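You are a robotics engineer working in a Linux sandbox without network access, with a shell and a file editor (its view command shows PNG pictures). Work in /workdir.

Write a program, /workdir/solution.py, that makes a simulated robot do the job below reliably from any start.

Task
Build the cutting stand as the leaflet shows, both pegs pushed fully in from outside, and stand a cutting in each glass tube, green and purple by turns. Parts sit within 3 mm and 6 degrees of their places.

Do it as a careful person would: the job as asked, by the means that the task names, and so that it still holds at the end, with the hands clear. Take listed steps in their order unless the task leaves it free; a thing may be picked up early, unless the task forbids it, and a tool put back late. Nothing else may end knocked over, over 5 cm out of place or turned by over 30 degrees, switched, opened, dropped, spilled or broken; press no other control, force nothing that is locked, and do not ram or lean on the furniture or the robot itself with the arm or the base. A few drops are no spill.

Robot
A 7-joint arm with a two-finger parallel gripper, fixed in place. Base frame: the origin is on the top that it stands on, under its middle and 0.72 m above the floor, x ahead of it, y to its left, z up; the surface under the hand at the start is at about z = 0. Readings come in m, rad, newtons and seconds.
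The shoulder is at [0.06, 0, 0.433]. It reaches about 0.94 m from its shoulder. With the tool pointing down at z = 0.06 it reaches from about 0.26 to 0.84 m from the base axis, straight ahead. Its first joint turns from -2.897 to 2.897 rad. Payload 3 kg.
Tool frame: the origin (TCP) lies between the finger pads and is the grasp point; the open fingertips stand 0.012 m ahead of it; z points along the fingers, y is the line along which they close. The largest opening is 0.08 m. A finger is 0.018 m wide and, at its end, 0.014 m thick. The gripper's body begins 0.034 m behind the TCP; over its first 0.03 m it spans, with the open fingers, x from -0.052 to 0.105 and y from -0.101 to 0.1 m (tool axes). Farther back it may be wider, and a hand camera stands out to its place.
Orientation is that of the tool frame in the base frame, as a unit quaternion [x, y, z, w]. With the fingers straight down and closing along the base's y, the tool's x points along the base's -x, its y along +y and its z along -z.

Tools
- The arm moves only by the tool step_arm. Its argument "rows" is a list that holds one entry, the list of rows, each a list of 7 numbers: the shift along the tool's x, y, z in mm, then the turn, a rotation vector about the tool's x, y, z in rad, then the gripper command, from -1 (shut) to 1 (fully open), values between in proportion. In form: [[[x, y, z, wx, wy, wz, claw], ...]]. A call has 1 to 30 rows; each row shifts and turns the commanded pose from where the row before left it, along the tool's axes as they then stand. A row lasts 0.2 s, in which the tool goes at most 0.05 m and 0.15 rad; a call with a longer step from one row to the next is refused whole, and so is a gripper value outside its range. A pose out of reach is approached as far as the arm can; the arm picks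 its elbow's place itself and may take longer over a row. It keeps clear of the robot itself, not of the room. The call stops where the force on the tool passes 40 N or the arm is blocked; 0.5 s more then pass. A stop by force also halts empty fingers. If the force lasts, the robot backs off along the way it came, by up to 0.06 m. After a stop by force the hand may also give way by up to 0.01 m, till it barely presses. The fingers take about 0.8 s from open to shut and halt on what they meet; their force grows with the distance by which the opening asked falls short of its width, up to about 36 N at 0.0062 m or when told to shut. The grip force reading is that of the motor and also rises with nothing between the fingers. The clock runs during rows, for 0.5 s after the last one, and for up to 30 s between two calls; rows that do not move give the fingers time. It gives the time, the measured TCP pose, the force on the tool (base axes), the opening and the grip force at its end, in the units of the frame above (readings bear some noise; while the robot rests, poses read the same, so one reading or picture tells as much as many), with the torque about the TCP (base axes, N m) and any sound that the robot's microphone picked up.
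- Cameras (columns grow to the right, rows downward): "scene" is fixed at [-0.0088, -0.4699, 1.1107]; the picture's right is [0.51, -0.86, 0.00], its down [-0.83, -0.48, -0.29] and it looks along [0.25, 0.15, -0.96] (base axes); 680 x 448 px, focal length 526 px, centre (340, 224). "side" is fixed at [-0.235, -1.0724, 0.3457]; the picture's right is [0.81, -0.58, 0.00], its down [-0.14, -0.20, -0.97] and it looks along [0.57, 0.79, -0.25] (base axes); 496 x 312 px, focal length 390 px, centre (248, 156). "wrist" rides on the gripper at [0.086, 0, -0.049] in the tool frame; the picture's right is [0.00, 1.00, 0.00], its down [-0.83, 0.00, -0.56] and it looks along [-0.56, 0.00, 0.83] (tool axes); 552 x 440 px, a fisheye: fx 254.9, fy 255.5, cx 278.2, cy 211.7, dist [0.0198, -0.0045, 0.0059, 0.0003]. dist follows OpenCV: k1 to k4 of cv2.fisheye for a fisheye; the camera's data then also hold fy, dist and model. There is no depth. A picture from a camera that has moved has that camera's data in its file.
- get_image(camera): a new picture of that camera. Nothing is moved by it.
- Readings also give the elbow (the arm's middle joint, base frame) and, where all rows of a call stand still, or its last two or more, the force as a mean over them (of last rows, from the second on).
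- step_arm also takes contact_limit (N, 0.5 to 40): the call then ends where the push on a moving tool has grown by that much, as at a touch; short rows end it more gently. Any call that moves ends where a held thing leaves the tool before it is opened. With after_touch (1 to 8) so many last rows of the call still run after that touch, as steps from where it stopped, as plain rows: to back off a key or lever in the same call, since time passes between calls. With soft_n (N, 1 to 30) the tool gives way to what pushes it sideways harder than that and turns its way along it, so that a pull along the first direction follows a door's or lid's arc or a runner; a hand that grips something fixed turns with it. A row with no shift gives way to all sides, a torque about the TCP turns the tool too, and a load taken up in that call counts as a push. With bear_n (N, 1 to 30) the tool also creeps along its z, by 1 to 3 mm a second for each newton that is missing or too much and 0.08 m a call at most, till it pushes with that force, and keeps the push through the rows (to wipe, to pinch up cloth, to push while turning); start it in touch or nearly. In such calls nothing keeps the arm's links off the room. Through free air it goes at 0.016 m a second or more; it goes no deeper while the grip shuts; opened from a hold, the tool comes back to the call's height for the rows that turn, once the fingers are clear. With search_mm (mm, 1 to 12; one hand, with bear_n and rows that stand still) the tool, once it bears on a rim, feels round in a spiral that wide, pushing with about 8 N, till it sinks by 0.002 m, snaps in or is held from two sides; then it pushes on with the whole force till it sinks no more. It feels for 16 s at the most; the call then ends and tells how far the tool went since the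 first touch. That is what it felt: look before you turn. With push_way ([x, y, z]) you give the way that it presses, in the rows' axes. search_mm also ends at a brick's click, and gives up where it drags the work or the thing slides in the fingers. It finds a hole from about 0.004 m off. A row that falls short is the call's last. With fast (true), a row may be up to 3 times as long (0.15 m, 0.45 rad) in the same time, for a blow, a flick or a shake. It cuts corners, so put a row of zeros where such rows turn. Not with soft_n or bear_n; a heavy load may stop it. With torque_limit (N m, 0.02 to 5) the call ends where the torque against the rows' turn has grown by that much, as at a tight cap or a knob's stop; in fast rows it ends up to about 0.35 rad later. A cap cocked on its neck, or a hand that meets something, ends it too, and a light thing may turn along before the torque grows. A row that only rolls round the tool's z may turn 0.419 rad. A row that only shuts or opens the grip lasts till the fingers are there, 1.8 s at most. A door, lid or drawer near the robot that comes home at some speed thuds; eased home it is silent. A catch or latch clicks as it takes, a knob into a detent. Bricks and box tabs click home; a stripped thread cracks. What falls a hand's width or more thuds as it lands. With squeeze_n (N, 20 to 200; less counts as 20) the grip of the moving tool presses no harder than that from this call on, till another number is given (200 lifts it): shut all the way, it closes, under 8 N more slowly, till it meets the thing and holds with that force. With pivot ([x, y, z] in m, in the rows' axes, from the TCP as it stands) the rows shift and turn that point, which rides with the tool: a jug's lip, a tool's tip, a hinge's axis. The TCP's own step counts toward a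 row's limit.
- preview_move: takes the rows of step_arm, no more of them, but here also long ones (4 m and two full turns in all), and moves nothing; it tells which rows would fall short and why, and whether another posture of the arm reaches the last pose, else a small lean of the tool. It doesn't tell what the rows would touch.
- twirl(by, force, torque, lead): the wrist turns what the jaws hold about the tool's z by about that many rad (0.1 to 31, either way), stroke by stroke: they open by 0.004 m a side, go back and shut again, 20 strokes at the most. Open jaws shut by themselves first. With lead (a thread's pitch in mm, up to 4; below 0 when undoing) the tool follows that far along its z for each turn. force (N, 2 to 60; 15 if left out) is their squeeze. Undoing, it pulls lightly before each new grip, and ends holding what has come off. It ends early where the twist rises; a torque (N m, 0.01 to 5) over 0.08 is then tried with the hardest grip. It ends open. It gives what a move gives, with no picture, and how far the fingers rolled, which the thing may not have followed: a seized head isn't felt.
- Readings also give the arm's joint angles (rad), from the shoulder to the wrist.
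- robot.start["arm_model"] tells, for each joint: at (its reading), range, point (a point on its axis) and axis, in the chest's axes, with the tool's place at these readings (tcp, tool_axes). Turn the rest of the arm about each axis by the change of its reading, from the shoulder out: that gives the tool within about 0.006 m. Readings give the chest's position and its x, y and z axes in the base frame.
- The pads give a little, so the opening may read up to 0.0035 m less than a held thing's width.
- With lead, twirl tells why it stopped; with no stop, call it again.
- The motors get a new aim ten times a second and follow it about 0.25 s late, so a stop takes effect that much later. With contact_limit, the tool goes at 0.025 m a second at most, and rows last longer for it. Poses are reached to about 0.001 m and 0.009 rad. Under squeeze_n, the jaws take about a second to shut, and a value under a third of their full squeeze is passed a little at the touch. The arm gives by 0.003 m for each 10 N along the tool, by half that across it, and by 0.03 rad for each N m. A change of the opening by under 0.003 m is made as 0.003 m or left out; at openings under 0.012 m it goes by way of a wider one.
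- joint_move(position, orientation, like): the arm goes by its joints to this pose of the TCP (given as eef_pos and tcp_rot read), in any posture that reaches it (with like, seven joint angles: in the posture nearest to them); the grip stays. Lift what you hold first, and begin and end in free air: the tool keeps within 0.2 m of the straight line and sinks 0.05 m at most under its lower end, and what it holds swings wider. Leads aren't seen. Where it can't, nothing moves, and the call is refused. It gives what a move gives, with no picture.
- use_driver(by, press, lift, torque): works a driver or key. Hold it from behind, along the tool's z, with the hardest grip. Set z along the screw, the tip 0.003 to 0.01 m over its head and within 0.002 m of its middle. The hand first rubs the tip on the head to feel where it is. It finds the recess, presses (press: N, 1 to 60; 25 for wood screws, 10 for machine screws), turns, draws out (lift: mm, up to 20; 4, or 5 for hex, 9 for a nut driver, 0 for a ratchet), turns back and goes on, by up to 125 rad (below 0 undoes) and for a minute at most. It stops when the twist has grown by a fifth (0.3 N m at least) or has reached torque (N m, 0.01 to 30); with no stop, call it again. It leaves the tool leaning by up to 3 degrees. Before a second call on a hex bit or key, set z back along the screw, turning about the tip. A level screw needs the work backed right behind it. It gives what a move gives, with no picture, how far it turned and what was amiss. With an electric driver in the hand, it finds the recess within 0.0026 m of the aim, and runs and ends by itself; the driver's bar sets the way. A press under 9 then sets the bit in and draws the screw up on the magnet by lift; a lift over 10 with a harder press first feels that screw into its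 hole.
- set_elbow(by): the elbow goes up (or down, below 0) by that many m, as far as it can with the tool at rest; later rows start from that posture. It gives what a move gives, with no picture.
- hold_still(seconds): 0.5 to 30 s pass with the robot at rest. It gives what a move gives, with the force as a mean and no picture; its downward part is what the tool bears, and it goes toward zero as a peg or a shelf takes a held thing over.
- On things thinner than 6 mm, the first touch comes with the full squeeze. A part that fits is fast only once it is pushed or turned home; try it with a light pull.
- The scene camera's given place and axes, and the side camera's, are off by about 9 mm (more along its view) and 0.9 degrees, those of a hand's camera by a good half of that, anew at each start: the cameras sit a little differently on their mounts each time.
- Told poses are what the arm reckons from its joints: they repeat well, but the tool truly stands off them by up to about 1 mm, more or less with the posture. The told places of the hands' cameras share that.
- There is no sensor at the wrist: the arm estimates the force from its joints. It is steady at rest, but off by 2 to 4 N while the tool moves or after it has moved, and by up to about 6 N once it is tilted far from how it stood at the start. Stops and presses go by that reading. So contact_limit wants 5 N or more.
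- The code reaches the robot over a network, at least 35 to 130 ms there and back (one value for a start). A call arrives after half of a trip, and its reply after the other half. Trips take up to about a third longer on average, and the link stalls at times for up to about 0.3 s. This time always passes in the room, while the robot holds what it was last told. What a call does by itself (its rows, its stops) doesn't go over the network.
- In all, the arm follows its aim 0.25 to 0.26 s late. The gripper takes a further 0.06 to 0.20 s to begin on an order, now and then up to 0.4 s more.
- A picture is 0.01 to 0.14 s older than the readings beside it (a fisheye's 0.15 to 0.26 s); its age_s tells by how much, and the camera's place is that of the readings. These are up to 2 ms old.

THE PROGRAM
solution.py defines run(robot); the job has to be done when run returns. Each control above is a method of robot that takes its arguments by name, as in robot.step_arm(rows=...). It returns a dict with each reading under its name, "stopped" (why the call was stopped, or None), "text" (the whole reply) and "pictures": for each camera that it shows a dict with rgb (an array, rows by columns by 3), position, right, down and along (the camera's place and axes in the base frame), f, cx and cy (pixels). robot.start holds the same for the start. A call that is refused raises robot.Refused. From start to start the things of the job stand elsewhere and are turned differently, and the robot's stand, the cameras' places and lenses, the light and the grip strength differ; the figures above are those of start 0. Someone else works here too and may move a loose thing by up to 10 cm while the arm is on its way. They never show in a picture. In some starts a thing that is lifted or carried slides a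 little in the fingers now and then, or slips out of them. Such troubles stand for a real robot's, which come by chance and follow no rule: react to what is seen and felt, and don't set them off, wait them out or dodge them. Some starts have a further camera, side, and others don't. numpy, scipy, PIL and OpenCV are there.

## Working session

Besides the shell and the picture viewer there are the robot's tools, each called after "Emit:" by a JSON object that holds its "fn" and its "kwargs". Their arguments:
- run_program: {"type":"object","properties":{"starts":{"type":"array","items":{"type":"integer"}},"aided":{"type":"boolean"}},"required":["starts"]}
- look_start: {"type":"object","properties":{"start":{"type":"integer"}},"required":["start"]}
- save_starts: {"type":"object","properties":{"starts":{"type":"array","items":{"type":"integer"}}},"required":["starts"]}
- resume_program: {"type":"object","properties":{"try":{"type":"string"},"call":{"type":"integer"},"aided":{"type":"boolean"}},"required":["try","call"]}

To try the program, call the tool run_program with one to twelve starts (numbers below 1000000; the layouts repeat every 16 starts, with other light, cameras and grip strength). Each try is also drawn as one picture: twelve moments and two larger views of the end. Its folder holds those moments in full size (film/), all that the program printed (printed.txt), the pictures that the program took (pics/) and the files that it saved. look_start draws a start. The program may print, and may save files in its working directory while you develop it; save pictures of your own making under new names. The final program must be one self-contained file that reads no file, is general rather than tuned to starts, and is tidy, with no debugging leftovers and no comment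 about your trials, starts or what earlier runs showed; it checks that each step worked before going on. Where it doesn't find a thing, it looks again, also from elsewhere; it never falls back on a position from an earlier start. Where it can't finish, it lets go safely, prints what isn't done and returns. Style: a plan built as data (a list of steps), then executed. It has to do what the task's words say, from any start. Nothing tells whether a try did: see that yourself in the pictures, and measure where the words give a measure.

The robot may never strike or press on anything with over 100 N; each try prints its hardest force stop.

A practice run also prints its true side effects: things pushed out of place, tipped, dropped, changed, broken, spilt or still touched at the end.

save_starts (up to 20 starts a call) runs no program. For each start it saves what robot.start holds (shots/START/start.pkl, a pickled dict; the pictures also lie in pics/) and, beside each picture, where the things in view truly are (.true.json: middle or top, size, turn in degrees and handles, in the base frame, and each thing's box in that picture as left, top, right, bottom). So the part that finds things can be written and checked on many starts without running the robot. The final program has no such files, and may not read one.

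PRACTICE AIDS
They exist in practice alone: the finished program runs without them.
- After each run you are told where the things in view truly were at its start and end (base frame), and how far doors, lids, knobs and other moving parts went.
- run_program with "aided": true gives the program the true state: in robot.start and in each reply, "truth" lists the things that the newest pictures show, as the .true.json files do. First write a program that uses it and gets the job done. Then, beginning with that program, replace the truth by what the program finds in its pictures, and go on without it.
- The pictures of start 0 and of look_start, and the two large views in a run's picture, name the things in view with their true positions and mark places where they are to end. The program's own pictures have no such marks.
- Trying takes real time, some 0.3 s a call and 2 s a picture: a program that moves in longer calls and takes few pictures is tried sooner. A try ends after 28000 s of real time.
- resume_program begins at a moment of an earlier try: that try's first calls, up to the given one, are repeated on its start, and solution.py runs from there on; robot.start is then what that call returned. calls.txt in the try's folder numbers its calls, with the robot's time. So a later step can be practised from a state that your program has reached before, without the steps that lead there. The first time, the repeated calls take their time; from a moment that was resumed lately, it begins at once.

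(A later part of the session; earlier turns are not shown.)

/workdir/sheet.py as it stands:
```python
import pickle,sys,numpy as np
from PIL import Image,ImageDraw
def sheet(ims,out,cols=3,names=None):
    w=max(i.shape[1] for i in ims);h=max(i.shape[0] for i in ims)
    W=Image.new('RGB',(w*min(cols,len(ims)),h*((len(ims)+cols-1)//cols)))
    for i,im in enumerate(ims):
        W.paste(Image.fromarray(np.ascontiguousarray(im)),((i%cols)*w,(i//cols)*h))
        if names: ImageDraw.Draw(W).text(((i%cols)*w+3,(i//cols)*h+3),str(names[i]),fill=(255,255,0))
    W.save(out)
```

```bash
cd /workdir && cat src/80* src/90*; cat devtail.py; cat lg.sh; cat t24.py; cat mkres.py; cat ov.py
```

```text
# ---------------------------------------------------------------- building the stand

# A mouth that a part's tips have to get into, in mm: how far before the part's place it lies, how far before it the
# part is lined up, how far past it the part is then sent, how far past it a tip must get to count as in, and the play
# in the two directions across the way. Where the play is least, one try after another is set off by about that much.
Gate = collections.namedtuple("Gate", "mouth hover plunge passed play")
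PECKS = [0.6 * np.sqrt(k) * heading(2.4 * k)[:2] for k in [0, *range(24)]]
PEG_TILT = spot(24, 0, 0) @ pose(turn=3 * DEG * EY) @ spot(-24, 0, 0)       # head up, as the end leans under the push
PEG_OUT = 1.2 * MM      # a peg that stands out farther is pressed again


def posed(goal, tips, shifts, lead):
    """The goal, turned and shifted so that its tips are off by these shifts; the leading tip exactly so."""
    points = carry(goal, tips)
    span = points[-1] - points[0]
    turn = np.cross(span, shifts[-1] - shifts[0]) / max(span @ span, 1e-9)
    return pose(points[lead] + shifts[lead], turn) @ pose(-points[lead]) @ goal


def seat_of(step, kind, base):
    """The poses in which a part fills a step's place, and the way there, in the base frame."""
    if kind == "peg":
        turns = pose(turn=np.outer(np.arange(4) * np.pi / 2, EX))
    else:
        turns = turned(np.arange(0, 360, 15 if kind == "tube" else 180) * DEG)

    def rigid(grip):
        return base @ step.place @ turns, np.zeros(len(turns))

    def dropped(grip):
        """A cutting is let go with the fingers over the tube's rim, and best with its wide leaves across the stand."""
        low = grip.T[2, 3] / MM - fingertip(np.arccos(-grip.T[2, 2]) / DEG)
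        ups, yaws = (a.ravel() for a in np.meshgrid(max(TUBE_LENGTH + 2 - low, 0) + np.array([0, 25]),
                                                    np.arange(24) * 15 * DEG - np.arctan2(-grip.T[0, 1], grip.T[1, 1])))
        return base @ step.place @ pose(np.outer(ups * MM, EZ), np.outer(yaws, EZ)), ups / 40 + 1.5 * np.sin(yaws) ** 2

    return Seat(dropped if kind == "cutting" else rigid, list(np.array(step.way) * MM @ base[:3, :3].T))


@functools.lru_cache(None)
def pushes():
    """Poses of the shut hand, in a peg's axes, in which a fingertip lies against its head."""
    found, fingers = [], np.array(list(itertools.product((-9.5, 9.5), (-14, 14), [12]))) * MM
    for yaw, tilt, roll in itertools.product(range(0, 360, 90), range(-15, 61, 15), steps(45, 15)):
        T = pose(turn=-tilt * DEG * EY) @ frame((0, 0, 0), -EZ, heading(yaw * DEG))
        corners = carry(T, fingers)
        T = moved(T, np.array([-16 + 10 * min(tilt * DEG, 0), 0, -3.5 * (tilt <= 0)]) * MM - corners[np.argmax(corners[:, 0])] * [1, 0, 1])
        found.append(Grip(pose(turn=roll * DEG * EX) @ T, 0.0, 0.0, 0.0))
    return found


class Builder(Handler):
    """The actions that the plan is made of."""

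    def __init__(self, bench):
        super().__init__(bench)
        self.fumbles = 0        # how often the part in the hand has failed to go in

    def survey(self, step):
        self.bench.survey()

    def occupant(self, step):
        """The part that has been put at a step's place, if any."""
        return next((part for part, home in self.homes.items()
                     if part.name == step.part and np.linalg.norm((home - step.place)[:3, 3]) < 0.015), None)

    def misses(self, goal):
        """How far the held part's tips are from where they'd be at a goal, in the base's axes."""
        tips = np.array(TIPS[self.part.kind]) * MM
        return carry(inv(self.stand) @ self.part.at(), tips) - carry(goal, tips)

    def tool_for(self, goal):
        """The tool's pose that has the held part at a goal in the base's axes."""
        return self.base.T @ goal @ inv(self.part.T)

    def line_up_at(self, goal, lead, axis, tolerances):
        """Brings the held part to a goal in free air, till the picture shows its leading tip there."""
        tip, axes = np.array(TIPS[self.part.kind][lead]) * MM, self.base.T[:3, :3]
        for _ in range(3):
            self.arm.land(self.tool_for(goal), carry(self.part.T, tip), axes @ axis, tolerances @ axes.T)
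            self.measure()
            note("  before", self.misses(goal).ravel() / MM)  # dev
            if np.linalg.norm(tolerances @ self.misses(goal)[lead]) < 1.6:
                break

    def feed(self, goal, axis, gate, aside):
        """Gets the held part's tips through a gate, one after the other. aside keeps where each of them went in."""
        tips = np.array(TIPS[self.part.kind]) * MM
        across = np.array([v for v in np.eye(3) if abs(v @ axis) < 0.5])
        tolerances = across / (0.55 * MM * np.array(gate.play))[:, None]
        strides = np.equal(gate.play, min(gate.play)) * min(gate.play) * MM
        stroke, centres = (gate.hover + gate.plunge) * MM, aside.copy()
        pecks, waiting = [iter(PECKS) for _ in tips], np.ones(len(tips), bool)
        while waiting.any():
            lead = np.argmin(np.linalg.norm(carry(self.part.T, tips), axis=1) + ~waiting)
            peck = next(pecks[lead], None)
            if peck is None:
                raise Trouble(f"the {self.part.name} doesn't go in")
            aside[lead] = centres[lead] + strides * peck @ across
            heights = (gate.mouth + gate.hover) * MM + stroke * np.where(waiting, np.arange(len(tips)) != lead, -1)
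            before = posed(goal, tips, aside + np.outer(heights, axis), lead)
            note("  gate", gate.mouth, "tip", lead, aside[lead] / MM)  # dev
            self.line_up_at(before, lead, axis, tolerances)
            self.glide([moved(self.arm.aim, -stroke * self.base.T[:3, :3] @ axis)], 7)
            self.measure()
            note("  inside", self.misses(moved(goal, gate.mouth * MM * axis)).ravel() / MM)  # dev
            waiting = self.misses(goal) @ axis > (gate.mouth - gate.passed) * MM

    def send_home(self, goal, axis, gates):
        """Feeds the held part through the gates, and on to its goal as far as it goes without force."""
        tips = np.array(TIPS[self.part.kind]) * MM
        aside = np.zeros_like(tips)
        for gate in gates:
            self.feed(goal, axis, gate, aside)
        for _ in range(3):
            if (self.misses(goal) @ axis).max() < 1.5 * MM or self.part.kind == "peg":
                break
            self.arm.aim = blend(self.arm.aim, self.arm.T, 0.4)
            self.glide([self.tool_for(posed(goal, tips, aside, 0))], 7)
            self.measure()
            note("  home", self.misses(goal).ravel() / MM)  # dev

    def install(self, step):
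        """Puts a part in its place, unless one sits there already."""
        self.tidy_up()
        if self.occupant(step):
            self.inspect(self.occupant(step), step)
            return
        if self.part and self.fumbles > 1:
            self.park()
        self.fumbles *= self.part is not None
        kind = next(part.kind for part in self.bench.parts if part.name == step.part)
        if self.base not in self.bench.bodies and not self.bench.search(self.base):
            raise Trouble("the stand is nowhere to be seen")
        put = self.bring(step.part, seat_of(step, kind, self.base.T))
        part, goal, way = self.part, inv(self.base.T) @ put.goal, np.array(step.way) * MM
        self.bench.go(put.q)
        self.find_stand()
        self.fumbles += 1
        self.way_out = [self.tool_for(moved(goal, shift)) for shift in way[::-1]]
        self.glide(self.way_out[::-1], 10)
        axis = unit(way[-1])
        raised = (goal - step.place)[:3, 3] @ axis / MM
        tilt = step.place @ PEG_TILT @ inv(step.place) if kind == "peg" else np.eye(4)
        self.send_home(tilt @ goal, axis, [gate._replace(mouth=gate.mouth - raised) for gate in step.gates])
        self.release(put.retreat, self.base)
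        self.homes[part] = moved(goal, -raised * MM * axis)
        self.leave()
        self.inspect(part, step)

    def sight(self, part, axis):
        """Measures a part on the stand, which may stand out along an axis; gives its match."""
        home, bench, views = self.homes[part], self.bench, []
        for _ in range(3):
            if views or part.kind in ("peg", "cutting"):
                bench.go(bench.vantage(bench.outline(part), 0.2, views, steep=0.3))
            self.find_stand()
            views.append(self.view)
            if part.kind == "cutting":
                match = fit_cutting(part, views, bench.bodies, spread([4, 4, 6], [4, 4, 30]))
            else:
                part.T, outs = home, inv(home) @ pose(np.outer(np.arange(25) * MM, axis)) @ home
                match, _ = track(part, home, PLAY[part.kind], outs, views, bench.bodies)
            note("  sight", part.name, match, show(inv(home) @ part.T))  # dev
            if match.share > 0.55 and match.count >= 10 and len(views) > (part.kind == "cutting"):
                return
        raise self.lose(part, "doesn't show on the stand")

    def inspect(self, part, step):
        """Makes sure that a part sits in its place."""
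        axis = unit(step.way[-1])
        self.sight(part, axis)
        tips = np.array(TIPS[part.kind]) * MM
        off = carry(part.T, tips) - carry(self.homes[part], tips)
        if part.kind == "peg":
            self.press(part, step)
        elif part.kind == "cutting":
            mouth = carry(part.T, (TUBE_LENGTH - 3) * MM * EZ) - step.place[:3, 3]
            if np.linalg.norm(mouth[:2]) > (TUBE_RADIUS + 2) * MM or off[0] @ axis > 0.04:
                raise self.lose(part, "isn't in its tube")
        elif np.linalg.norm(off, axis=1).max() > 2.2 * MM:
            del self.homes[part]
            raise Trouble(f"the {part.name} doesn't sit right")

    def press(self, peg, step):
        """Pushes a peg fully in with a fingertip. A head that hangs before the rail's end is lifted on the way."""
        axis = unit(step.way[-1])
        for beyond in (6, 8, 10, None):
            out = (peg.T - step.place)[:3, 3] @ axis
            note("  peg out", out / MM)  # dev
            if out < PEG_OUT:
                return
            start = [(out + 0.008) * axis + height * EZ for height in (0.035, 0)]
            seat = Seat(lambda grip: ([self.base.T @ step.place], [0.0]), list(start @ self.base.T[:3, :3].T))
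            push, put = Planner(self.bench, peg).best_put(pushes(), seat)
            if put is None or beyond is None:
                break
            self.come(put.q, 0.0)
            self.find_stand()
            up = (out > 0.011) * 0.003 * EZ
            shifts = start + [(out - 0.003) * axis, (out - 0.004) * axis + up, up - beyond * MM * axis]
            tools = [self.base.T @ moved(step.place, shift) @ push.T for shift in shifts]
            self.way_out = tools[1::-1]
            self.glide(tools, 10)
            self.leave()
            self.sight(peg, axis)
        raise Trouble("the peg doesn't go fully in")


# ---------------------------------------------------------------- the plan

# A step: what it's called, its action, the part, the part's place in the base's axes, the way there as shifts in mm,
# and the gates on that way.
Step = collections.namedtuple("Step", "text action part place way gates", defaults=[None] * 4)
SNUG = (3.5, 5, 2.5)

LOCK_RAIL = [Step("peg fully in its end", Builder.install, "peg", spot(side * 123.9, 0, PEG_HEIGHT, 90 + 90 * side),
                  [(side * 34, 0, 35), (side * 34, 0, 0)], [Gate(24, 4, 12, 3.5, (0.9, 0.9)), Gate(14, 3, 16, 4, (0.9, 0.9))])
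             for side in (1, -1)]
STAND_CUTTINGS = [Step(f"{colour} cutting in tube {tube + 1}", Builder.install, f"{colour} cutting",
                       spot(-HOLES[tube], 0, 4 - CUP_DEPTH), [(0, 0, 135)], [Gate(TUBE_LENGTH - 4, 12, 20, 10, (4, 4))])
                  for tube, colour in enumerate(("green", "purple", "green", "purple", "green"))]

# The stages in their order; within a stage, a step that fails is tried again after the others.
PLAN = [
    [Step("survey of the table", Builder.survey)],
    [Step("end in the base", Builder.install, "end", spot(x, 0, 0), [(0, 0, 50)], [Gate(TENON, *SNUG, (0.6, 0.6))])
     for x in (END_AT, -END_AT)],
    [Step("lower rail on the ends", Builder.install, "lower rail", spot(0, 0, LOW_SEAT + 5), [(0, 0, 105)],
          [Gate(END_TOP - LOW_SEAT, *SNUG, (0.55, 3)), Gate(TOP_SEAT - LOW_SEAT, *SNUG, (2, 0.45))])],
    [Step("top rail on the ends", Builder.install, "top rail", spot(0, 0, TOP_SEAT + 5), [(0, 0, 63)],
          [Gate(END_TOP - TOP_SEAT, *SNUG, (0.55, 1.5))])],
    LOCK_RAIL,
    [Step(f"tube {tube + 1} in the stand", Builder.install, "tube", spot(-x, 0, -CUP_DEPTH), [(0, 0, 135)],
          [Gate(seat + 5, 11, 8, 4, (1.2, 1.2)) for seat in (TOP_SEAT, LOW_SEAT)]) for tube, x in enumerate(HOLES)],
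    STAND_CUTTINGS,
    LOCK_RAIL + STAND_CUTTINGS,
]
TRIES = 5


def work_through(stage, builder):
    """Carries out the steps of a stage; gives those that failed for good."""
    queue, failed = collections.deque((step, 1) for step in stage), []
    while queue:
        step, tries = queue.popleft()
        checkpoint(builder, step)  # dev
        try:
            step.action(builder, step)
        except builder.arm.mishaps as trouble:
            isinstance(trouble, Trouble) or print(_tb.format_exc())  # dev
            print(f"{step.text}: {trouble}")
            if tries < TRIES:
                queue.append((step, tries + 1))
            else:
                failed.append(step)
    return failed


def run(robot):
    builder = Builder(Bench(Arm(robot)))
    for index, stage in enumerate(PLAN):
        failed = work_through(stage, builder)
        if failed:
            builder.let_go()
            undone = failed + [step for later in PLAN[index + 1:-1] for step in later]
            print("Not done: " + "; ".join(step.text for step in undone))
            break
    else:
        print("The stand is built, with a cutting in each tube.")


# dev recorder
import pickle as _pickle, time as _time, traceback as _tb
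np.set_printoptions(precision=2, suppress=True, linewidth=200)
_S = {'n': 0, 'bench': None, 't': 0}
import builtins as _bi
def _log(*a):
    with open('log.txt', 'a') as f: _bi.print(*a, file=f)
_OUT = []
def print(*a):
    _log('!!', *a); _OUT.append(' '.join(map(str, a)))
def show(T): return np.concatenate([T[:3, 3] * 1000, Rotation.from_matrix(T[:3, :3]).as_euler('xyz', degrees=True)]).round(2)
def _state(bench):
    every = list(dict.fromkeys(bench.bodies + bench.parts)); w = _S.get('worker')
    return dict(known=[b in bench.bodies for b in every], homes=[(every.index(b), T) for b, T in w.homes.items()], opening=bench.arm.opening,
                grip=None if w.grip is None else tuple(w.grip), anchor=w.anchor, way_out=w.way_out, step=_S.get('step'), aim=bench.arm.aim,
                bodies=[(b.name, b.kind, b.colour, b.at().copy(), b.T.copy(), b.parent.name if b.parent else None) for b in every],
                mounts={k: m.T.copy() for k, m in bench.arm.mounts.items()}, tool=bench.arm.T.copy())
def note(*a):
    _log(f'[{_S["n"]}]', *a)
    if _S['bench'] is not None:
        with open('notes.pkl', 'ab') as f: _pickle.dump((_S['n'], str(a[0]), _state(_S['bench'])), f)
def checkpoint(worker, step):
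    _S['bench'] = worker.bench; _S['worker'] = worker; _S['step'] = [(i, j) for i, st in enumerate(PLAN) for j, x in enumerate(st) if x is step][0]
    note('=== step', step[0], 't', _S['t'], 'cpu', round(_time.process_time()))
class _Rec:
    def __init__(s, r):
        s.r, s.start, s.Refused, s.f = r, r.start, r.Refused, open('rec.pkl', 'wb')
        _pickle.dump(('start', {}, dict(r.start)), s.f)
    def __getattr__(s, name):
        def call(**kw):
            _S['n'] += 1
            try:
                out = getattr(s.r, name)(**kw)
            except s.Refused as e:
                _pickle.dump((name, kw, str(e)), s.f); s.f.flush(); _log(f'  [{_S["n"]}] REFUSED {name}: {e}'); raise
            _pickle.dump((name, kw, dict(out)), s.f); s.f.flush()
            _S['t'] = out.get('time_s', _S['t'])
            if name != 'get_image' and out.get('stopped'): _log(f'  [{_S["n"]}] STOP {out["stopped"].replace("stopped in ", "").replace(": the force on the tool changed by as much as was asked; the commanded pose now lies on the row" + chr(39) + "s line, as far along as the tool got", " touch")} F={out.get("force")}')
            if name != 'get_image' and 'sound' in out.get('text', ''): _log(f'  [{_S["n"]}]', [l for l in out['text'].split('\n') if 'sound' in l])
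            return out
        return call
_run = run
def run(robot):
    t = _time.time()
    try:
        _run(_Rec(robot))
    except Exception:
        print(_tb.format_exc())
    _bi.print(len(_OUT), 'messages; last:', ' | '.join(x[-400:] if 'Traceback' in x else x[:90] for x in _OUT[-2:]), 'real', round(_time.time() - t))
#!/bin/bash
# lg.sh run from to : compact log
f=$(ls -d /workdir/runs/$1*|head -1); f=$( [ -f $f/log.txt ] && echo $f/log.txt || echo $f/printed.txt )
sed -E 's/t=[0-9.]+ step_arm stopped: stopped in (row [0-9]+): the force on the tool changed.*got/STOP \1/; s/Match\(share=([0-9]\.[0-9]{1,2})[0-9]*, count=([0-9]+)\)/\1 \2/; s/ +/ /g; s/\[ /[/g; s/ \]/]/g' $f | awk -v a=${2:-0} -v b=${3:-99999} '{ if (match($0,/^ ?\[[0-9]+\]/)) { n=substr($0,RSTART,RLENGTH); gsub(/[^0-9]/,"",n); n+=0 } if (n>=a && n<=b) print }'
from dev import *
def bench_at(run,n):
    L,N=run_data(run); st=[x for x in N if x[0]<=n][-1][2]
    m=n
    while isinstance(L[m][2],str) or 'eef_pos' not in L[m][2]: m-=1
    class R: start=dict(L[m][2]); Refused=Trouble
    R.start['pictures']=L[0][2]['pictures']
    arm=Arm(R); arm.first={c:View(p,arm.mounts[c],toolof(L[0][2]),.08) for c,p in L[0][2]['pictures'].items()}
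    bench=Bench(arm); w=Builder(bench)
    for k,T in st['mounts'].items(): arm.mounts[k].T=T
    pool=[bench.board,bench.tray,bench.base,bench.leaflet,bench.counter]+bench.parts+bench.bodies
    by={'hand':arm.hand,'board':bench.board,'tray':bench.tray,'base':bench.base,None:None}
    every=[]; bench.bodies=[]
    for (name,kind,col,W,T,par),known in zip(st['bodies'],st['known']):
        c=[b for b in pool if b.name==name]
        if c: b=c[0]; pool.remove(b)
        else: b=Body(name,cutting_shape(),kind=kind,colour=col); bench.parts.append(b)
        b.T,b.parent=T,by[par]; every.append(b)
        if known: bench.bodies.append(b)
        if par=='hand': w.part=b
    arm.opening=st['opening']; w.anchor=st['anchor']; w.way_out=st['way_out']
    if st['grip']: w.grip=Grip(*st['grip'])
    for k,T in st['homes']: w.homes[every[k]]=T
    return w
if __name__=='__main__':
    w=bench_at('013_start4',574); b=w.bench; L,_=run_data('013_start4')
    for n in range(568,575): print(n,show(toolof(L[n][2])),np.array(L[n][2]['joint angles']),L[n][2]['stopped'])
    q=np.array(L[569][2]['joint angles']); room=b.room(); loads=b.loads()
    print(show(forward(q)[0]), room.arm_gap(q[None],loads), room.load_gap(forward(q[None])[0],loads))
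    step=PLAN[5][3]; put=w.plan_put(seat_of(step,'tube',b.base.T)); print(put.q, show(forward(put.q)[0]))
    print(room.arm_gap(put.q[None],loads), room.load_gap(forward(put.q[None])[0],loads))
    print(list(itertools.islice(room.routes(q,put.q,loads),2)))
"""python mkres.py run n extra.py : dev build that restores the bench as noted at call n, then runs go(worker) of extra.py"""
import sys,pickle,base64,subprocess,glob
run,n,extra=sys.argv[1],int(sys.argv[2]),sys.argv[3]
f=open(sorted(glob.glob(f'/workdir/runs/{run}*/notes.pkl'))[0],'rb'); N=[]
while True:
    try: N.append(pickle.load(f))
    except Exception: break
st=[x for x in N if x[0]<=n][-1]
print('state from note',st[0],st[1])
code=f'''
import base64 as _b64
_STATE=_pickle.loads(_b64.b64decode({base64.b64encode(pickle.dumps(st[2]))!r}))
'''+open('/workdir/restore.py').read()+open(extra).read()
open('/tmp/extra_res.py','w').write(code)
subprocess.run(['/workdir/build.sh','dev','/tmp/extra_res.py'])
from dev import *
run=sys.argv[1]; ims=[]; zoom=2; crop=None; cols=2; raw=False
for a in sys.argv[2:]:
    if a[0]=='z': zoom=int(a[1:]); continue
    if a[0]=='c': crop=list(map(int,a[1:].split(','))); continue
    if a[0]=='k': cols=int(a[1:]); continue
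    if a=='raw': raw=not raw; continue
    if a[0]=='@': run=a[1:]; continue
    v,B=state_at(run,int(a))
    sh=[b for b in B if b.kind in('base','end','rail','peg','tube','cutting','board','tray')]
    im=np.ascontiguousarray(draw(v,[] if raw else sh,[b for b in B if b not in sh],zoom,gain=min(2.5,110/np.median(v.rgb)),crop=crop))
    cv2.putText(im,a,(8,25),0,.8,(255,255,0),2); ims.append(im)
save(tile(ims,cols),'ov')
```

```bash
cd /workdir && ./lg.sh 015_start12 195 330 | grep -vE " land|held" | cut -c1-150 | head -120
```

```text
[200] stand 0.83 96 False [326.84 377.06 22.36 0.03 -0.04 76.22] lean 0.0
[201] gate 24.000000000000057 tip 0 [0. 0. 0.]
[203] stand 0.76 99 False [326.63 376.93 22.14 -0.03 -0.02 76.28] lean 0.0
[203] before [-0.19 -0.42 3.93]
[206] stand 0.73 96 False [326.81 377.05 22.22 -0.12 -0.06 76.23] lean 0.0
[206] before [0.19 0.31 -0.5]
 [207] STOP row 4 touch F=[0.7, 0.8, 0.4]
[209] stand 0.71 101 True [325.7 372.59 22.15 -0.29 -0.19 76.24] lean -2.3
[209] inside [-0.67 0.92 0.6]
[209] gate 24.000000000000057 tip 0 [0. 0. 0.]
[213] stand 0.7 99 False [325.63 372.84 22.05 -0.16 -0.03 76.18] lean 0.0
[213] before [-0.51 0.05 0.73]
[215] stand 0.71 98 True [324.32 367.66 22.63 -0.05 0.14 76.21] lean -4.0
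[215] inside [0.09 0.28 -3.59]
[215] gate 24.000000000000057 tip 0 [0. -0.4 0.36]
[217] stand 0.74 99 False [324.14 367.43 22.11 -0.02 0.01 76.15] lean -0.0
[217] before [-0.57 -0.1 0.35]
[219] stand 0.73 105 True [324.43 365.64 22.59 -0.19 -0.21 76.1] lean -4.0
[219] inside [-4.03 -0.31 -0.82]
[219] gate 14.000000000000055 tip 0 [0. -0.4 0.36]
[221] stand 0.7 114 True [323.93 364.81 23.23 -0.09 -0.39 76.12] lean -1.1
[221] before [6.08 0.02 -6.67]
[223] stand 0.39 109 True [323.68 360.18 23.39 -0.19 -0.79 75.78] lean 0.0
[223] before [4.94 1.09 -0.89]
[225] stand 0.42 124 True [324.18 359.27 23.3 -0.12 -1.1 75.56] lean 0.0
[225] before [1.57 1.37 -0.29]
[227] stand 0.4 112 True [320.62 346.68 24.38 -0.02 -0.74 75.38] lean -4.6
[227] inside [4.98 0.83 -0.93]
[227] gate 14.000000000000055 tip 0 [0. -0.4 0.36]
[229] stand 0.39 120 True [320.5 345.12 23.87 0.25 -0.71 75.16] lean 0.6
[229] before [-0.02 1.42 0.52]
[231] stand 0.43 119 False [320.89 343.78 24.34 0.05 -0.17 74.72] lean -0.0
[231] before [-0.3 1.33 0.87]
[233] stand 0.41 118 False [321.11 343.55 24.33 0.08 -0.09 74.49] lean 0.0
[233] before [0.04 1.18 -0.05]
[235] stand 0.42 118 True [317.84 332.37 25.19 0.43 -0.68 74.55] lean -4.0
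[235] inside [3.13 0.41 -1.15]
[235] gate 14.000000000000055 tip 0 [0. -0.8 0.73]
[237] stand 0.28 120 False [317.67 331.85 23.03 0.11 0.01 74.55] lean 0.0
[237] before [-0.74 -0.36 3.37]
[239] stand 0.46 122 True [318.15 332.02 23.95 0.63 -0.65 74.47] lean -0.0
[239] before [0.26 1.14 -2.18]
[241] stand 0.41 120 True [318.66 330.36 24.4 0.47 -0.97 74.15] lean 1.1
[241] before [0.15 1.34 -1.31]
[243] stand 0.37 114 True [315.22 318.35 23.83 0.7 -0.42 74.15] lean -4.6
[243] inside [6.79 1.05 -4.44]
[243] gate 14.000000000000055 tip 0 [0. -0.33 -0.4]
[245] stand 0.31 115 True [316.74 315.67 23.04 0.06 -0.45 73.55] lean -3.4
[245] before [4.22 2.24 8.62]
[248] stand 0.44 118 False [316.79 315.52 24.87 0.05 -0.21 73.38] lean -0.0
[248] before [-0.6 0.27 -1.24]
[251] stand 0.5 118 True [317.52 318.83 25.34 0.36 -0.82 73.34] lean -1.7
[251] before [0.1 0.08 -1.93]
[253] stand 0.73 114 True [314.65 310.29 25.95 0.37 -1.57 73.65] lean -2.3
[253] inside [-7.16 -0.35 0.66]
[258] stand 0.79 296 False [316.88 311.3 22.5 -0.65 -0.1 73.96] lean 0.0
[258] sight peg 0.93 18 [-8.26 -0.11 0.02 0.42 -0.07 0.02]
[258] peg out 8.255009654300926
[262] stand 0.83 147 False [316.31 311.71 22.47 -0.33 0.04 73.88] lean 0.0
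[268] stand 0.84 260 False [314.71 311.32 22.44 0.14 -0.04 73.92] lean 0.0
[268] sight peg 0.95 16 [-1.07 0.15 0.02 -0.46 0.02 0.07]
[268] peg out 1.0740618876534103
[268] === step peg fully in its end t 373.8 cpu 61
[268] take peg True 4.4 [-17. 0. 8.85 180. 15. 0.]
[272] recognise peg 0.71 36 [0.84 0.11 0.21 0.1 -0.11 -0.65]
[274] width 0.0131 squeeze 44.1 off [0.04 0.76 0.28 0.07 0.26 -0.33]
[289] candidate peg 0.78 0.83 64 [543.7 291.62 7.44 2.36 -0.24 -148.81]
[289] candidate peg 0.77 0.81 64 [543.68 291.6 7.39 2.29 -0.2 -148.82]
[289] candidate peg 0.62 0.66 61 [543.66 291.72 21.46 -2.7 -0.33 -147.49]
[289] candidate peg 0.34 0.37 42 [455.84 154.79 31.66 -0.24 0.28 -99.36]
[289] candidate peg 0.43 0.47 38 [449.02 140.24 8.17 0.66 1.09 -102.58]
[289] candidate peg 0.6 0.64 65 [557.33 300.24 7.53 -2.42 0.13 33.]
[289] candidate peg 0.4 0.43 63 [544.58 288.01 21.74 -0.58 -0.16 -118.49]
[289] candidate peg 0.37 0.39 63 [392.69 311.24 26.63 1.24 0.95 65.97]
[289] candidate peg 0.41 0.44 49 [416.41 172.31 15.27 -0.76 -2.36 0.37]
[289] candidate peg 0.24 0.25 61 [396.65 272.03 30.68 1.43 -0.41 68.31]
[289] candidate peg 0.3 0.32 49 [455.39 141.74 25.63 0.12 0.79 -88.06]
[289] candidate peg 0.37 0.39 63 [524. 279.67 7.04 -0.39 -0.44 31.]
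[289] candidate peg 0.47 0.50 61 [551.58 308.75 28.15 -2.54 -1.04 -147.8]
[289] search peg True [543.7 291.62 7.44 2.36 -0.24 -148.81]
[289] take peg True 2.6 [-17.28 0. 8.85 180. 15. 180.]
[292] recognise peg 0.81 32 [-1.01 -0.03 0.17 -0.16 -0.07 -0.27]
[294] width 0.013 squeeze 44.0 off [-0.48 0.01 0.19 -0.06 0.24 0.11]
[300] stand 0.8 158 False [315.35 311.53 21.65 -0. 0.03 73.8] lean -0.0
[301] gate 24.0 tip 0 [0. 0. 0.]
[303] stand 0.79 142 False [314.88 311.97 21.95 0.12 0.05 73.95] lean -0.0
[303] before [-0.83 -0.31 -0.34]
[305] stand 0.71 148 True [317.82 322.04 22.3 0.18 0.13 73.85] lean 4.6
[305] inside [-6.68 0.14 -0.93]
[305] gate 24.0 tip 0 [0. 0. 0.]
[308] stand 0.69 136 False [317.95 322.15 22.22 0.12 0.21 73.77] lean -0.0
[308] before [0.12 -0.15 0.09]
[310] stand 0.7 147 True [321.09 333.57 22.26 0.2 0.09 73.65] lean 4.0
[310] inside [-5.84 -0.35 -0.16]
[310] gate 24.0 tip 0 [0. -0.4 0.36]
[313] stand 0.74 136 False [321.05 333.72 21.88 0.12 0.15 73.68] lean -0.0
[313] before [-0.4 0.37 0.06]
[315] stand 0.75 141 True [324.32 345.08 22.45 0.09 0.01 73.64] lean 4.6
[315] inside [-9.52 -0.38 -1.05]
[315] gate 24.0 tip 0 [0. 0.07 -0.76]
[317] stand 0.8 130 True [323.98 344.32 21.71 0.1 0.29 73.69] lean 4.6
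[317] before [-5.61 -0.02 -0.08]
[319] stand 0.76 128 True [328.01 358. 21.79 -0.19 0.36 73.9] lean 4.6
[319] inside [-8.26 0.15 -1.43]
[319] gate 24.0 tip 0 [0. 0.57 0.74]
[321] stand 0.69 126 False [328.2 358.76 22.47 0.12 0.16 73.68] lean 0.0
[321] before [0.52 -0.19 -0.2]
[323] stand 0.67 134 True [331.87 371.21 22.22 -0.02 0.3 73.49] lean 4.6
[323] inside [-8.59 0.01 0.32]
[323] gate 24.0 tip 0 [0. -1.06 -0.19]
[326] stand 0.61 128 False [331.73 371.84 22.94 0.14 0.23 73.76] lean 0.0
[326] before [0.02 0.5 -0.72]
[328] stand 0.61 131 False [331.75 372.8 22.62 0.05 0.19 73.98] lean -0.0
[328] before [-0.9 0.44 0.54]
[330] stand 0.7 125 True [335.43 383.2 22.29 -0.2 0.36 74.02] lean 4.6
[330] inside [-8.09 -0.78 0.5]
[330] gate 24.0 tip 0 [0. 1.02 -0.65]
```

```bash
cd /workdir && cat restore.py; cat dev.py; ls runs | tail -12; cat t22.py
```

```text
def restore(robot):
    r = robot.hold_still(seconds=0.5)
    robot.start = dict(r); robot.start['pictures'] = {c: robot.get_image(camera=c)['pictures'][c] for c in ('wrist', 'scene')}
    arm = Arm(robot); bench = Bench(arm); w = Builder(bench)
    for k, T in _STATE['mounts'].items(): arm.mounts[k].T = T
    pool = [bench.board, bench.tray, bench.base, bench.leaflet, bench.counter] + bench.parts + bench.bodies
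    by = {'hand': arm.hand, 'board': bench.board, 'tray': bench.tray, 'base': bench.base, None: None}
    every = []; bench.bodies = []
    for (name, kind, col, W, T, par), known in zip(_STATE['bodies'], _STATE['known']):
        c = [b for b in pool if b.name == name]
        if c: b = c[0]; pool.remove(b)
        else: b = Body(name, cutting_shape(), kind=kind, colour=col); bench.parts.append(b)
        b.T, b.parent = T, by[par]; every.append(b)
        if known: bench.bodies.append(b)
        if par == 'hand': w.part = b
    arm.opening = _STATE['opening']; w.anchor = _STATE['anchor']; w.way_out = _STATE['way_out']
    if _STATE['grip']: w.grip = Grip(*_STATE['grip'])
    for k, T in _STATE['homes']: w.homes[every[k]] = T
    _S['bench'] = bench; _S['worker'] = w
    return w
def carry_on(w, stages=99):
    i, j = _STATE['step']
    for stage in ([PLAN[i][j:]] + PLAN[i + 1:])[:stages]:
        if work_through(stage, w): print('FAILED'); break
def go(w): carry_on(w)
def _run(robot):
    go(restore(robot))
def truths(robot, cams=('wrist', 'scene')):
    out = {}
    for c in cams:
        for t in robot.get_image(camera=c).get('truth', []):
            out[(t['name'], tuple(t['centre']))] = t
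    return list(out.values())
import glob,pickle,sys,json,time
_src=''.join(open(f).read() for f in sorted(glob.glob('/workdir/src/*.py')))
exec(compile(_src,'solution_dev','exec'))
from sheet import sheet
from PIL import Image
np.set_printoptions(precision=3,suppress=True,linewidth=170)
def draw(view,bodies,others=(),zoom=2,gain=1.0,flip=True,crop=None):
    im=cv2.resize(np.clip(view.rgb*gain,0,255).astype(np.uint8),None,fx=zoom,fy=zoom,interpolation=cv2.INTER_CUBIC)
    for b in bodies:
        P=view.edges(b,list(bodies)+list(others))
        held=b.chain()[-1].name=='hand'
        if getattr(b,'colour',None) is not None:
            P=np.array([[0,0,z] for z in range(0,158,6)]+[[0,y,132] for y in (-34,-22,-10,10,22,34)])*MM
            P=np.repeat(carry(b.at(view.tool),P)[:,None],5,1)
        if not len(P): continue
        uv=(view.project(P)+.5)*zoom-.5
        for u in uv[:,2]:
            if np.abs(u).max()<1e4: cv2.circle(im,tuple(int(x*16) for x in u),12 if zoom>1 else 6,(255,0,0) if held or getattr(b,'colour',None) else (0,255,0),-1,cv2.LINE_AA,4)
    if crop is not None: im=im[crop[1]*zoom:crop[3]*zoom,crop[0]*zoom:crop[2]*zoom]
    return im[::-1,::-1] if flip and view.dist is not None else im
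def toolof(o):
    T=pose(o['eef_pos']); T[:3,:3]=Rotation.from_quat(o['tcp_rot']).as_matrix(); return T
def P(x,y,z,yaw): return pose([x,y,z],[0,0,yaw*DEG])
def show(T): return np.concatenate([T[:3,3]*1000,Rotation.from_matrix(T[:3,:3]).as_euler('xyz',degrees=True)]).round(2)
def orth(view,T,xr,yr,res,grid=10,gain=1.0):
    """plane z=0 of pose T; ranges in mm; y up"""
    from PIL import ImageDraw
    xs=np.arange(xr[0],xr[1],res);ys=np.arange(yr[1],yr[0],-res)
    X,Y=np.meshgrid(xs,ys)
    uv=view.project(carry(T,np.stack([X,Y,0*X],-1)*MM)).astype(np.float32)
    im=np.clip(cv2.remap(view.rgb,uv[...,0],uv[...,1],cv2.INTER_CUBIC)*gain,0,255).astype(np.uint8)
    if grid:
        I=Image.fromarray(im);D=ImageDraw.Draw(I,'RGBA')
        for x in np.arange(np.ceil(xr[0]/grid)*grid,xr[1],grid):
            c=(x-xr[0])/res; D.line([(c,0),(c,len(ys))],fill=(0,255,255,45)); D.text((c+1,0),f'{x:.0f}',fill=(255,255,0))
        for y in np.arange(np.ceil(yr[0]/grid)*grid,yr[1],grid):
            c=(yr[1]-y)/res; D.line([(0,c),(len(xs),c)],fill=(0,255,255,45)); D.text((0,c),f'{y:.0f}',fill=(255,255,0))
        im=np.array(I)
    return im
def true_bodies(s):
    from util import truth
    t=truth(s); g=lambda n:[x for x in t if x['name']==n]
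    out={}
    b=g('cutting stand base')[0]; out['base']=Body('base',base_shape(),P(*b['centre'][:2],.022,b['yaw']))
    lo=np.array(g('lower rail')[0]['centre']); 
    if g('top rail'): y=unit((np.array(g('top rail')[0]['centre'])-lo)*[1,1,0])
    else: y=unit((lo-np.array(b['centre']))*[1,1,0])
    yw=g('lower rail')[0]['yaw']
    if heading((yw+90)*DEG)@y<0: yw+=180
    T=P(lo[0],lo[1],0,yw); out['tray']=Body('tray',tray_shape(),T)
    out['low']=Body('low',rail_shape(40.6),T@pose([0,0,.02])); out['top']=Body('top',rail_shape(28.8),T@pose([0,.087,.02]))
    for k,x in enumerate((5,85)): out[f'end{k}']=Body('end',end_shape(),T@P(x*MM,-.09,.026,90))
    for k,x in enumerate((-112,-67)): out[f'peg{k}']=Body('peg',peg_shape(),T@P(x*MM,-.0926,.015,90))
    tb=np.array([x['centre'] for x in g('glass tube')]); c=tb.mean(0); x=unit(tb[-1]-tb[0])
    if x@(c-lo)<0: x=-x
    T=frame([c[0],c[1],0],EZ,x); out['board']=Body('board',board_shape(),T)
    for k in range(5):
        out[f'tube{k}']=Body('tube',tube_shape(),T@pose([(k-2)*.05,0,.008]))
    return out
def records(run):
    f=open(sorted(glob.glob(f'/workdir/runs/{run}*/rec.pkl'))[0],'rb'); out=[]
    while True:
        try: out.append(pickle.load(f))
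        except Exception: return out
class EndOfReplay(BaseException): pass
class Replay:
    class Refused(Exception): pass
    def __init__(s,run,stop=None):
        s.L=records(run); s.start=s.L[0][2]; s.n=0; s.stop=stop
    def __getattr__(s,name):
        def call(**kw):
            s.n+=1
            if s.n>=len(s.L) or (s.stop and s.n>s.stop): raise EndOfReplay()
            n,k,o=s.L[s.n]
            if n!=name: print('DIVERGED at',s.n,n,name); raise EndOfReplay()
            if isinstance(o,str): raise s.Refused(o)
            return o
        return call
RUNS={0:'005_start0',7:'005_start7',**{s:f'006_start{s}' for s in (1,2,3,4,5,6,8)},**{s:f'007_start{s}' for s in range(9,16)}}
class PicArm(Arm):
    """plays back only the pictures of a run"""
    def __init__(s,run):
        s.L=records(run)
        class R: start=s.L[0][2]; Refused=Trouble
        Arm.__init__(s,R)
        s.pics={c:[o for n,k,o in s.L[1:] if n=='get_image' and k['camera']==c] for c in ('wrist','scene')}
        s.prev={id(o):p for (_,_,p),(n,k,o) in zip(s.L,s.L[1:])}
    def glide(s,*a,**k): return True
    def look(s,camera='wrist'):
        o=s.pics[camera].pop(0); r=o
        while 'eef_pos' not in r: r=s.prev[id(r)]
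        s._note(r); v=s._view(camera,o['pictures'][camera]); s.hand.T=v.tool; return v
class PicBench(Bench):
    def look_at(s,*a,**k): return s.arm.look()
def surveyed(s):
    """bench with saved survey result and the survey's views"""
    b=PicBench(PicArm(RUNS[s])); a=b.arm
    T,M=pickle.load(open(f'/workdir/v/survey{s}.pkl','rb'))
    for n in T: getattr(b,n).T=T[n]
    for k in M: a.mounts[k].T=M[k]
    for x in (b.board,b.tray,b.base): b.bodies+=b.group(x)
    b.bodies.append(b.leaflet)
    views=[a.look() for _ in range(len(a.pics['wrist']))]
    a.look('scene'); views.append(a.look('scene'))
    return b,views
def tile(ims,cols):
    h=max(i.shape[0] for i in ims); w=max(i.shape[1] for i in ims)
    out=np.zeros((h*-(-len(ims)//cols),w*cols,3),np.uint8)
    for k,i in enumerate(ims): out[k//cols*h:k//cols*h+i.shape[0],k%cols*w:k%cols*w+i.shape[1]]=i
    return out
def save(im,name): Image.fromarray(np.ascontiguousarray(im)).save(f'/workdir/v/{name}.png')
def note(*a): pass
SHAPES={'table':table_shape,'mounting':mounting_shape,'board':board_shape,'tray':tray_shape,'base':base_shape,'leaflet':leaflet_shape,'counter':counter_shape,
 'lower rail':lambda:rail_shape(40.6),'top rail':lambda:rail_shape(28.8),'end':end_shape,'peg':peg_shape,'tube':tube_shape,'green cutting':cutting_shape,'purple cutting':cutting_shape}
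def notes(run):
    f=open(sorted(glob.glob(f'/workdir/runs/{run}*/notes.pkl'))[0],'rb'); out=[]
    while True:
        try: out.append(pickle.load(f))
        except Exception: return out
@functools.lru_cache(2)
def run_data(run): return records(run),notes(run)
def view_at(run,n,mounts):
    L,_=run_data(run)
    while L[n][0]!='get_image': n-=1
    m=n
    while isinstance(L[m][2],str) or 'eef_pos' not in L[m][2]: m-=1
    cam=L[n][1]['camera']; mt=Mount(); mt.T=mounts.get(cam,np.eye(4))
    return View(L[n][2]['pictures'][cam],mt,toolof(L[m][2]),round(L[m][2]['width'],3))
def state_at(run,n,first=True):
    """view of the picture at or before call n, and the bodies as noted first at or after n"""
    L,N=run_data(run); c=[x for x in N if x[0]>=n]; st=c[0][2] if first else [x for x in c if x[0]==c[0][0]][-1][2]
    v=view_at(run,n,st['mounts']); hand=Body('hand',None,v.tool); B=[]
    for name,kind,col,W,T,par in st['bodies']:
        if name not in SHAPES: continue
        b=Body(name,SHAPES[name](),W,kind=kind,colour=col); b.par=par
        if par=='hand': b.parent=hand; b.T=T
        B.append(b)
    for b in B:
        if b.par and b.par!='hand': b.ride([x for x in B if x.name==b.par][0])
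    return v,B
013_start7
013_start9
014_start9
015_start12
015_start14
015_start4
015_start9
016_start14
016_start20
016_start25
016_start30
016_start9
from t14 import *
for s in map(int,sys.argv[1:]):
    b=setup(s); print('start',s,show(b.base.T)); dry(b,True)
```

```bash
cd /workdir && python ov.py 015_start12 c120,60,440,380 z2 k2 303 305 raw 303 305
```

```text
(no output)
```

View /workdir/v/ov.png

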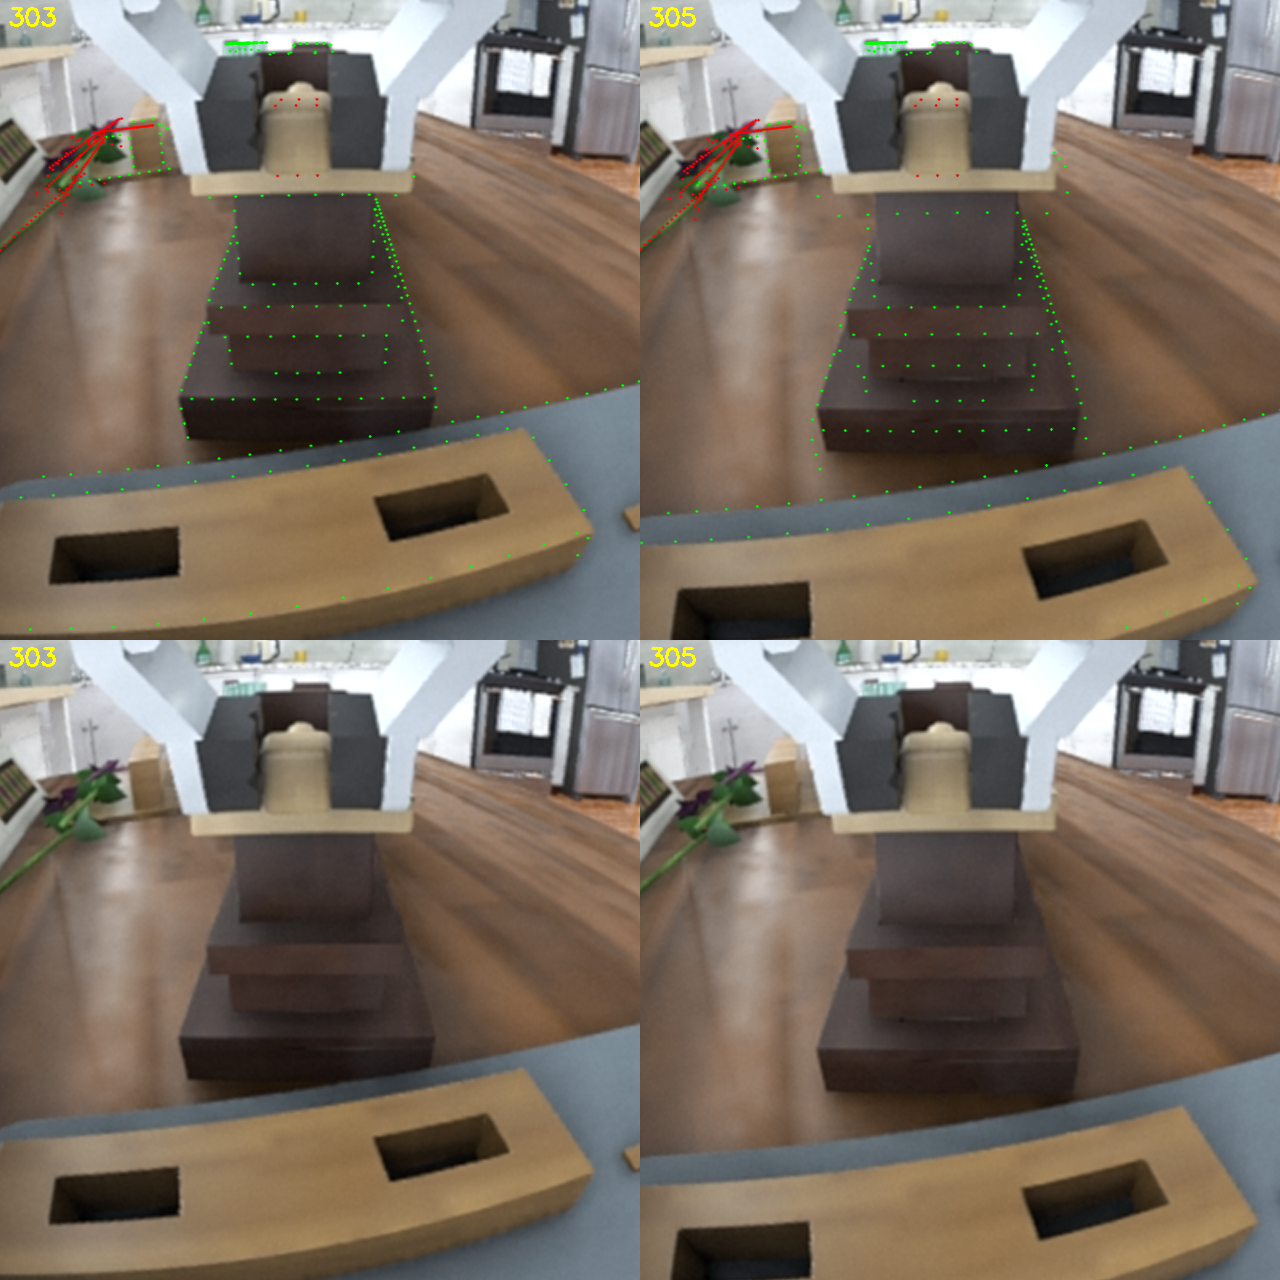

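```bash
cd /workdir && python ov.py 015_start12 c235,290,325,370 z6 k2 303 raw 303; ./lg.sh 015_start12 180 203 | grep -E "take|held|width|recog"; ./lg.sh 015_start12 292 306 | grep -E "take|held|width|recog"; for r in 013_start4 013_start7 013_start9 014_start9 015_start4 015_start9 015_start14; do echo $r; ./lg.sh $r | grep -E "take peg|gate 2[34]|gate 1[34]\.|peg out" | cut -c1-60 | head -24; done
```

```text
[180] held 0.88 117 [-0.16 0.44 0.5 -0.01 -6.28 0.15]
[182] held 0.87 107 [-0.15 0.45 0.48 -0. -6.28 0.12]
[184] held 0.9 100 [-0.11 0.46 0.48 0. -6.25 0.11]
[187] take peg True 1.7 [-17.28 0. 8.85 180. -15. 0.]
[192] recognise peg 0.82 32 [-0.32 0.23 0.31 0.01 0.01 -0.91]
[194] width 0.0131 squeeze 44.2 off [0.38 0.91 0.07 0.21 0.06 0.02]
[200] held 0.6 31 [-0.39 0.61 -0.16 0.01 -0.06 0.02]
[203] held 0.83 29 [-1.5 0.69 1.61 0.07 7.58 0.14]
[292] recognise peg 0.81 32 [-1.01 -0.03 0.17 -0.16 -0.07 -0.27]
[294] width 0.013 squeeze 44.0 off [-0.48 0.01 0.19 -0.06 0.24 0.11]
[300] held 0.79 9 [1.86 -0. -3.13 -0.02 10.28 0.01]
[303] held 0.72 9 [1.93 -0. -2.97 -0.03 10.26 0.01]
[305] held 0.6 9 [1.94 -0. -2.98 -0.03 10.27 0.01]
013_start4
[186] take peg True 3.0 [-17. 0. 8.85 180. 15. 0.]
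[215] peg out 13.755786372132677
[224] peg out 0.11465522851376864
[224] take peg True 4.2 [-17. 0. 8.85 180. 15. 0.]
[254] peg out 16.646943895341632
[263] peg out 14.888557167443777
[273] peg out 14.34265691476816
[280] peg out 0.8804159856252713
013_start7
013_start9
014_start9
015_start4
[173] take peg True 3.1 [-14.5 0. 6.8 180. 0. 0.]
[188] gate 24.0 tip 0 [0. 0. 0.]
[192] gate 24.0 tip 0 [0. 0. 0.]
[198] gate 24.0 tip 0 [0. -0.4 0.36]
[206] gate 24.0 tip 0 [0. 0.07 -0.76]
[212] gate 24.0 tip 0 [0. 0.57 0.74]
[216] gate 14.0 tip 0 [0. 0.57 0.74]
[232] peg out 6.61799944671354
[242] peg out 1.1395775231152483
[242] take peg True 4.0 [-14.5 0. 6.8 180. 0. 0.]
[248] take peg True 4.0 [-14.5 0. 6.8 180. 0. 0.]
[253] take peg True 4.0 [-14.5 0. 6.8 180. 0. 0.]
[254] take peg True 4.0 [-14.5 0. 6.8 180. 0. 0.]
[255] take peg True 4.0 [-14.5 0. 6.8 180. 0. 0.]
015_start9
[158] take peg True 3.1 [-17. 0. 8.85 180. 15. 0.]
[172] gate 23.999999999999943 tip 0 [0. 0. 0.]
[177] gate 23.999999999999943 tip 0 [0. 0. 0.]
[186] gate 13.999999999999945 tip 0 [0. 0. 0.]
[190] gate 13.999999999999945 tip 0 [0. 0. 0.]
[206] peg out 3.383089287070734
[217] peg out 1.3891554736296108
[226] peg out 0.5271962568353383
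[226] take peg True 3.9 [-17. 0. 8.85 180. 15. 0.]
[240] gate 24.0 tip 0 [0. 0. 0.]
[244] gate 14.0 tip 0 [0. 0. 0.]
[254] peg out 5.1273604839600635
[264] peg out 0.9900934683767237
015_start14
[164] take peg True 1.8 [-17.28 0. 8.85 180. 15. 180.]
[178] gate 23.99999999999989 tip 0 [0. 0. 0.]
[182] gate 13.99999999999989 tip 0 [0. 0. 0.]
[186] gate 13.99999999999989 tip 0 [0. 0. 0.]
[190] gate 13.99999999999989 tip 0 [0. -0.4 0.36]
[198] gate 13.99999999999989 tip 0 [0. 0.07 -0.76]
[207] peg out 7.185378524816987
[217] peg out 1.085126157738883
[217] take peg True 3.0 [-17.28 0. 8.85 180. -15. 0.]
[230] gate 24.000000000000057 tip 0 [0. 0. 0.]
[234] gate 14.000000000000055 tip 0 [0. 0. 0.]
[243] peg out 7.356686248555066
[256] peg out 0.6197283483717619
```

View /workdir/v/ov.png

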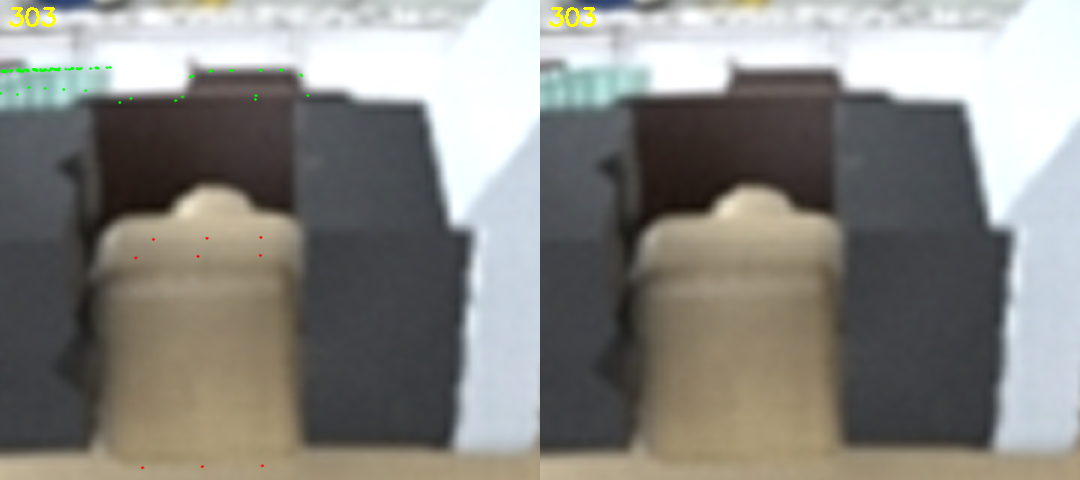

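```bash
cd /workdir && python ov.py 015_start12 c228,255,328,375 z5 k3 200 203 @015_start9 172 raw @015_start12 200 203 @015_start9 172
```

```text
(no output)
```

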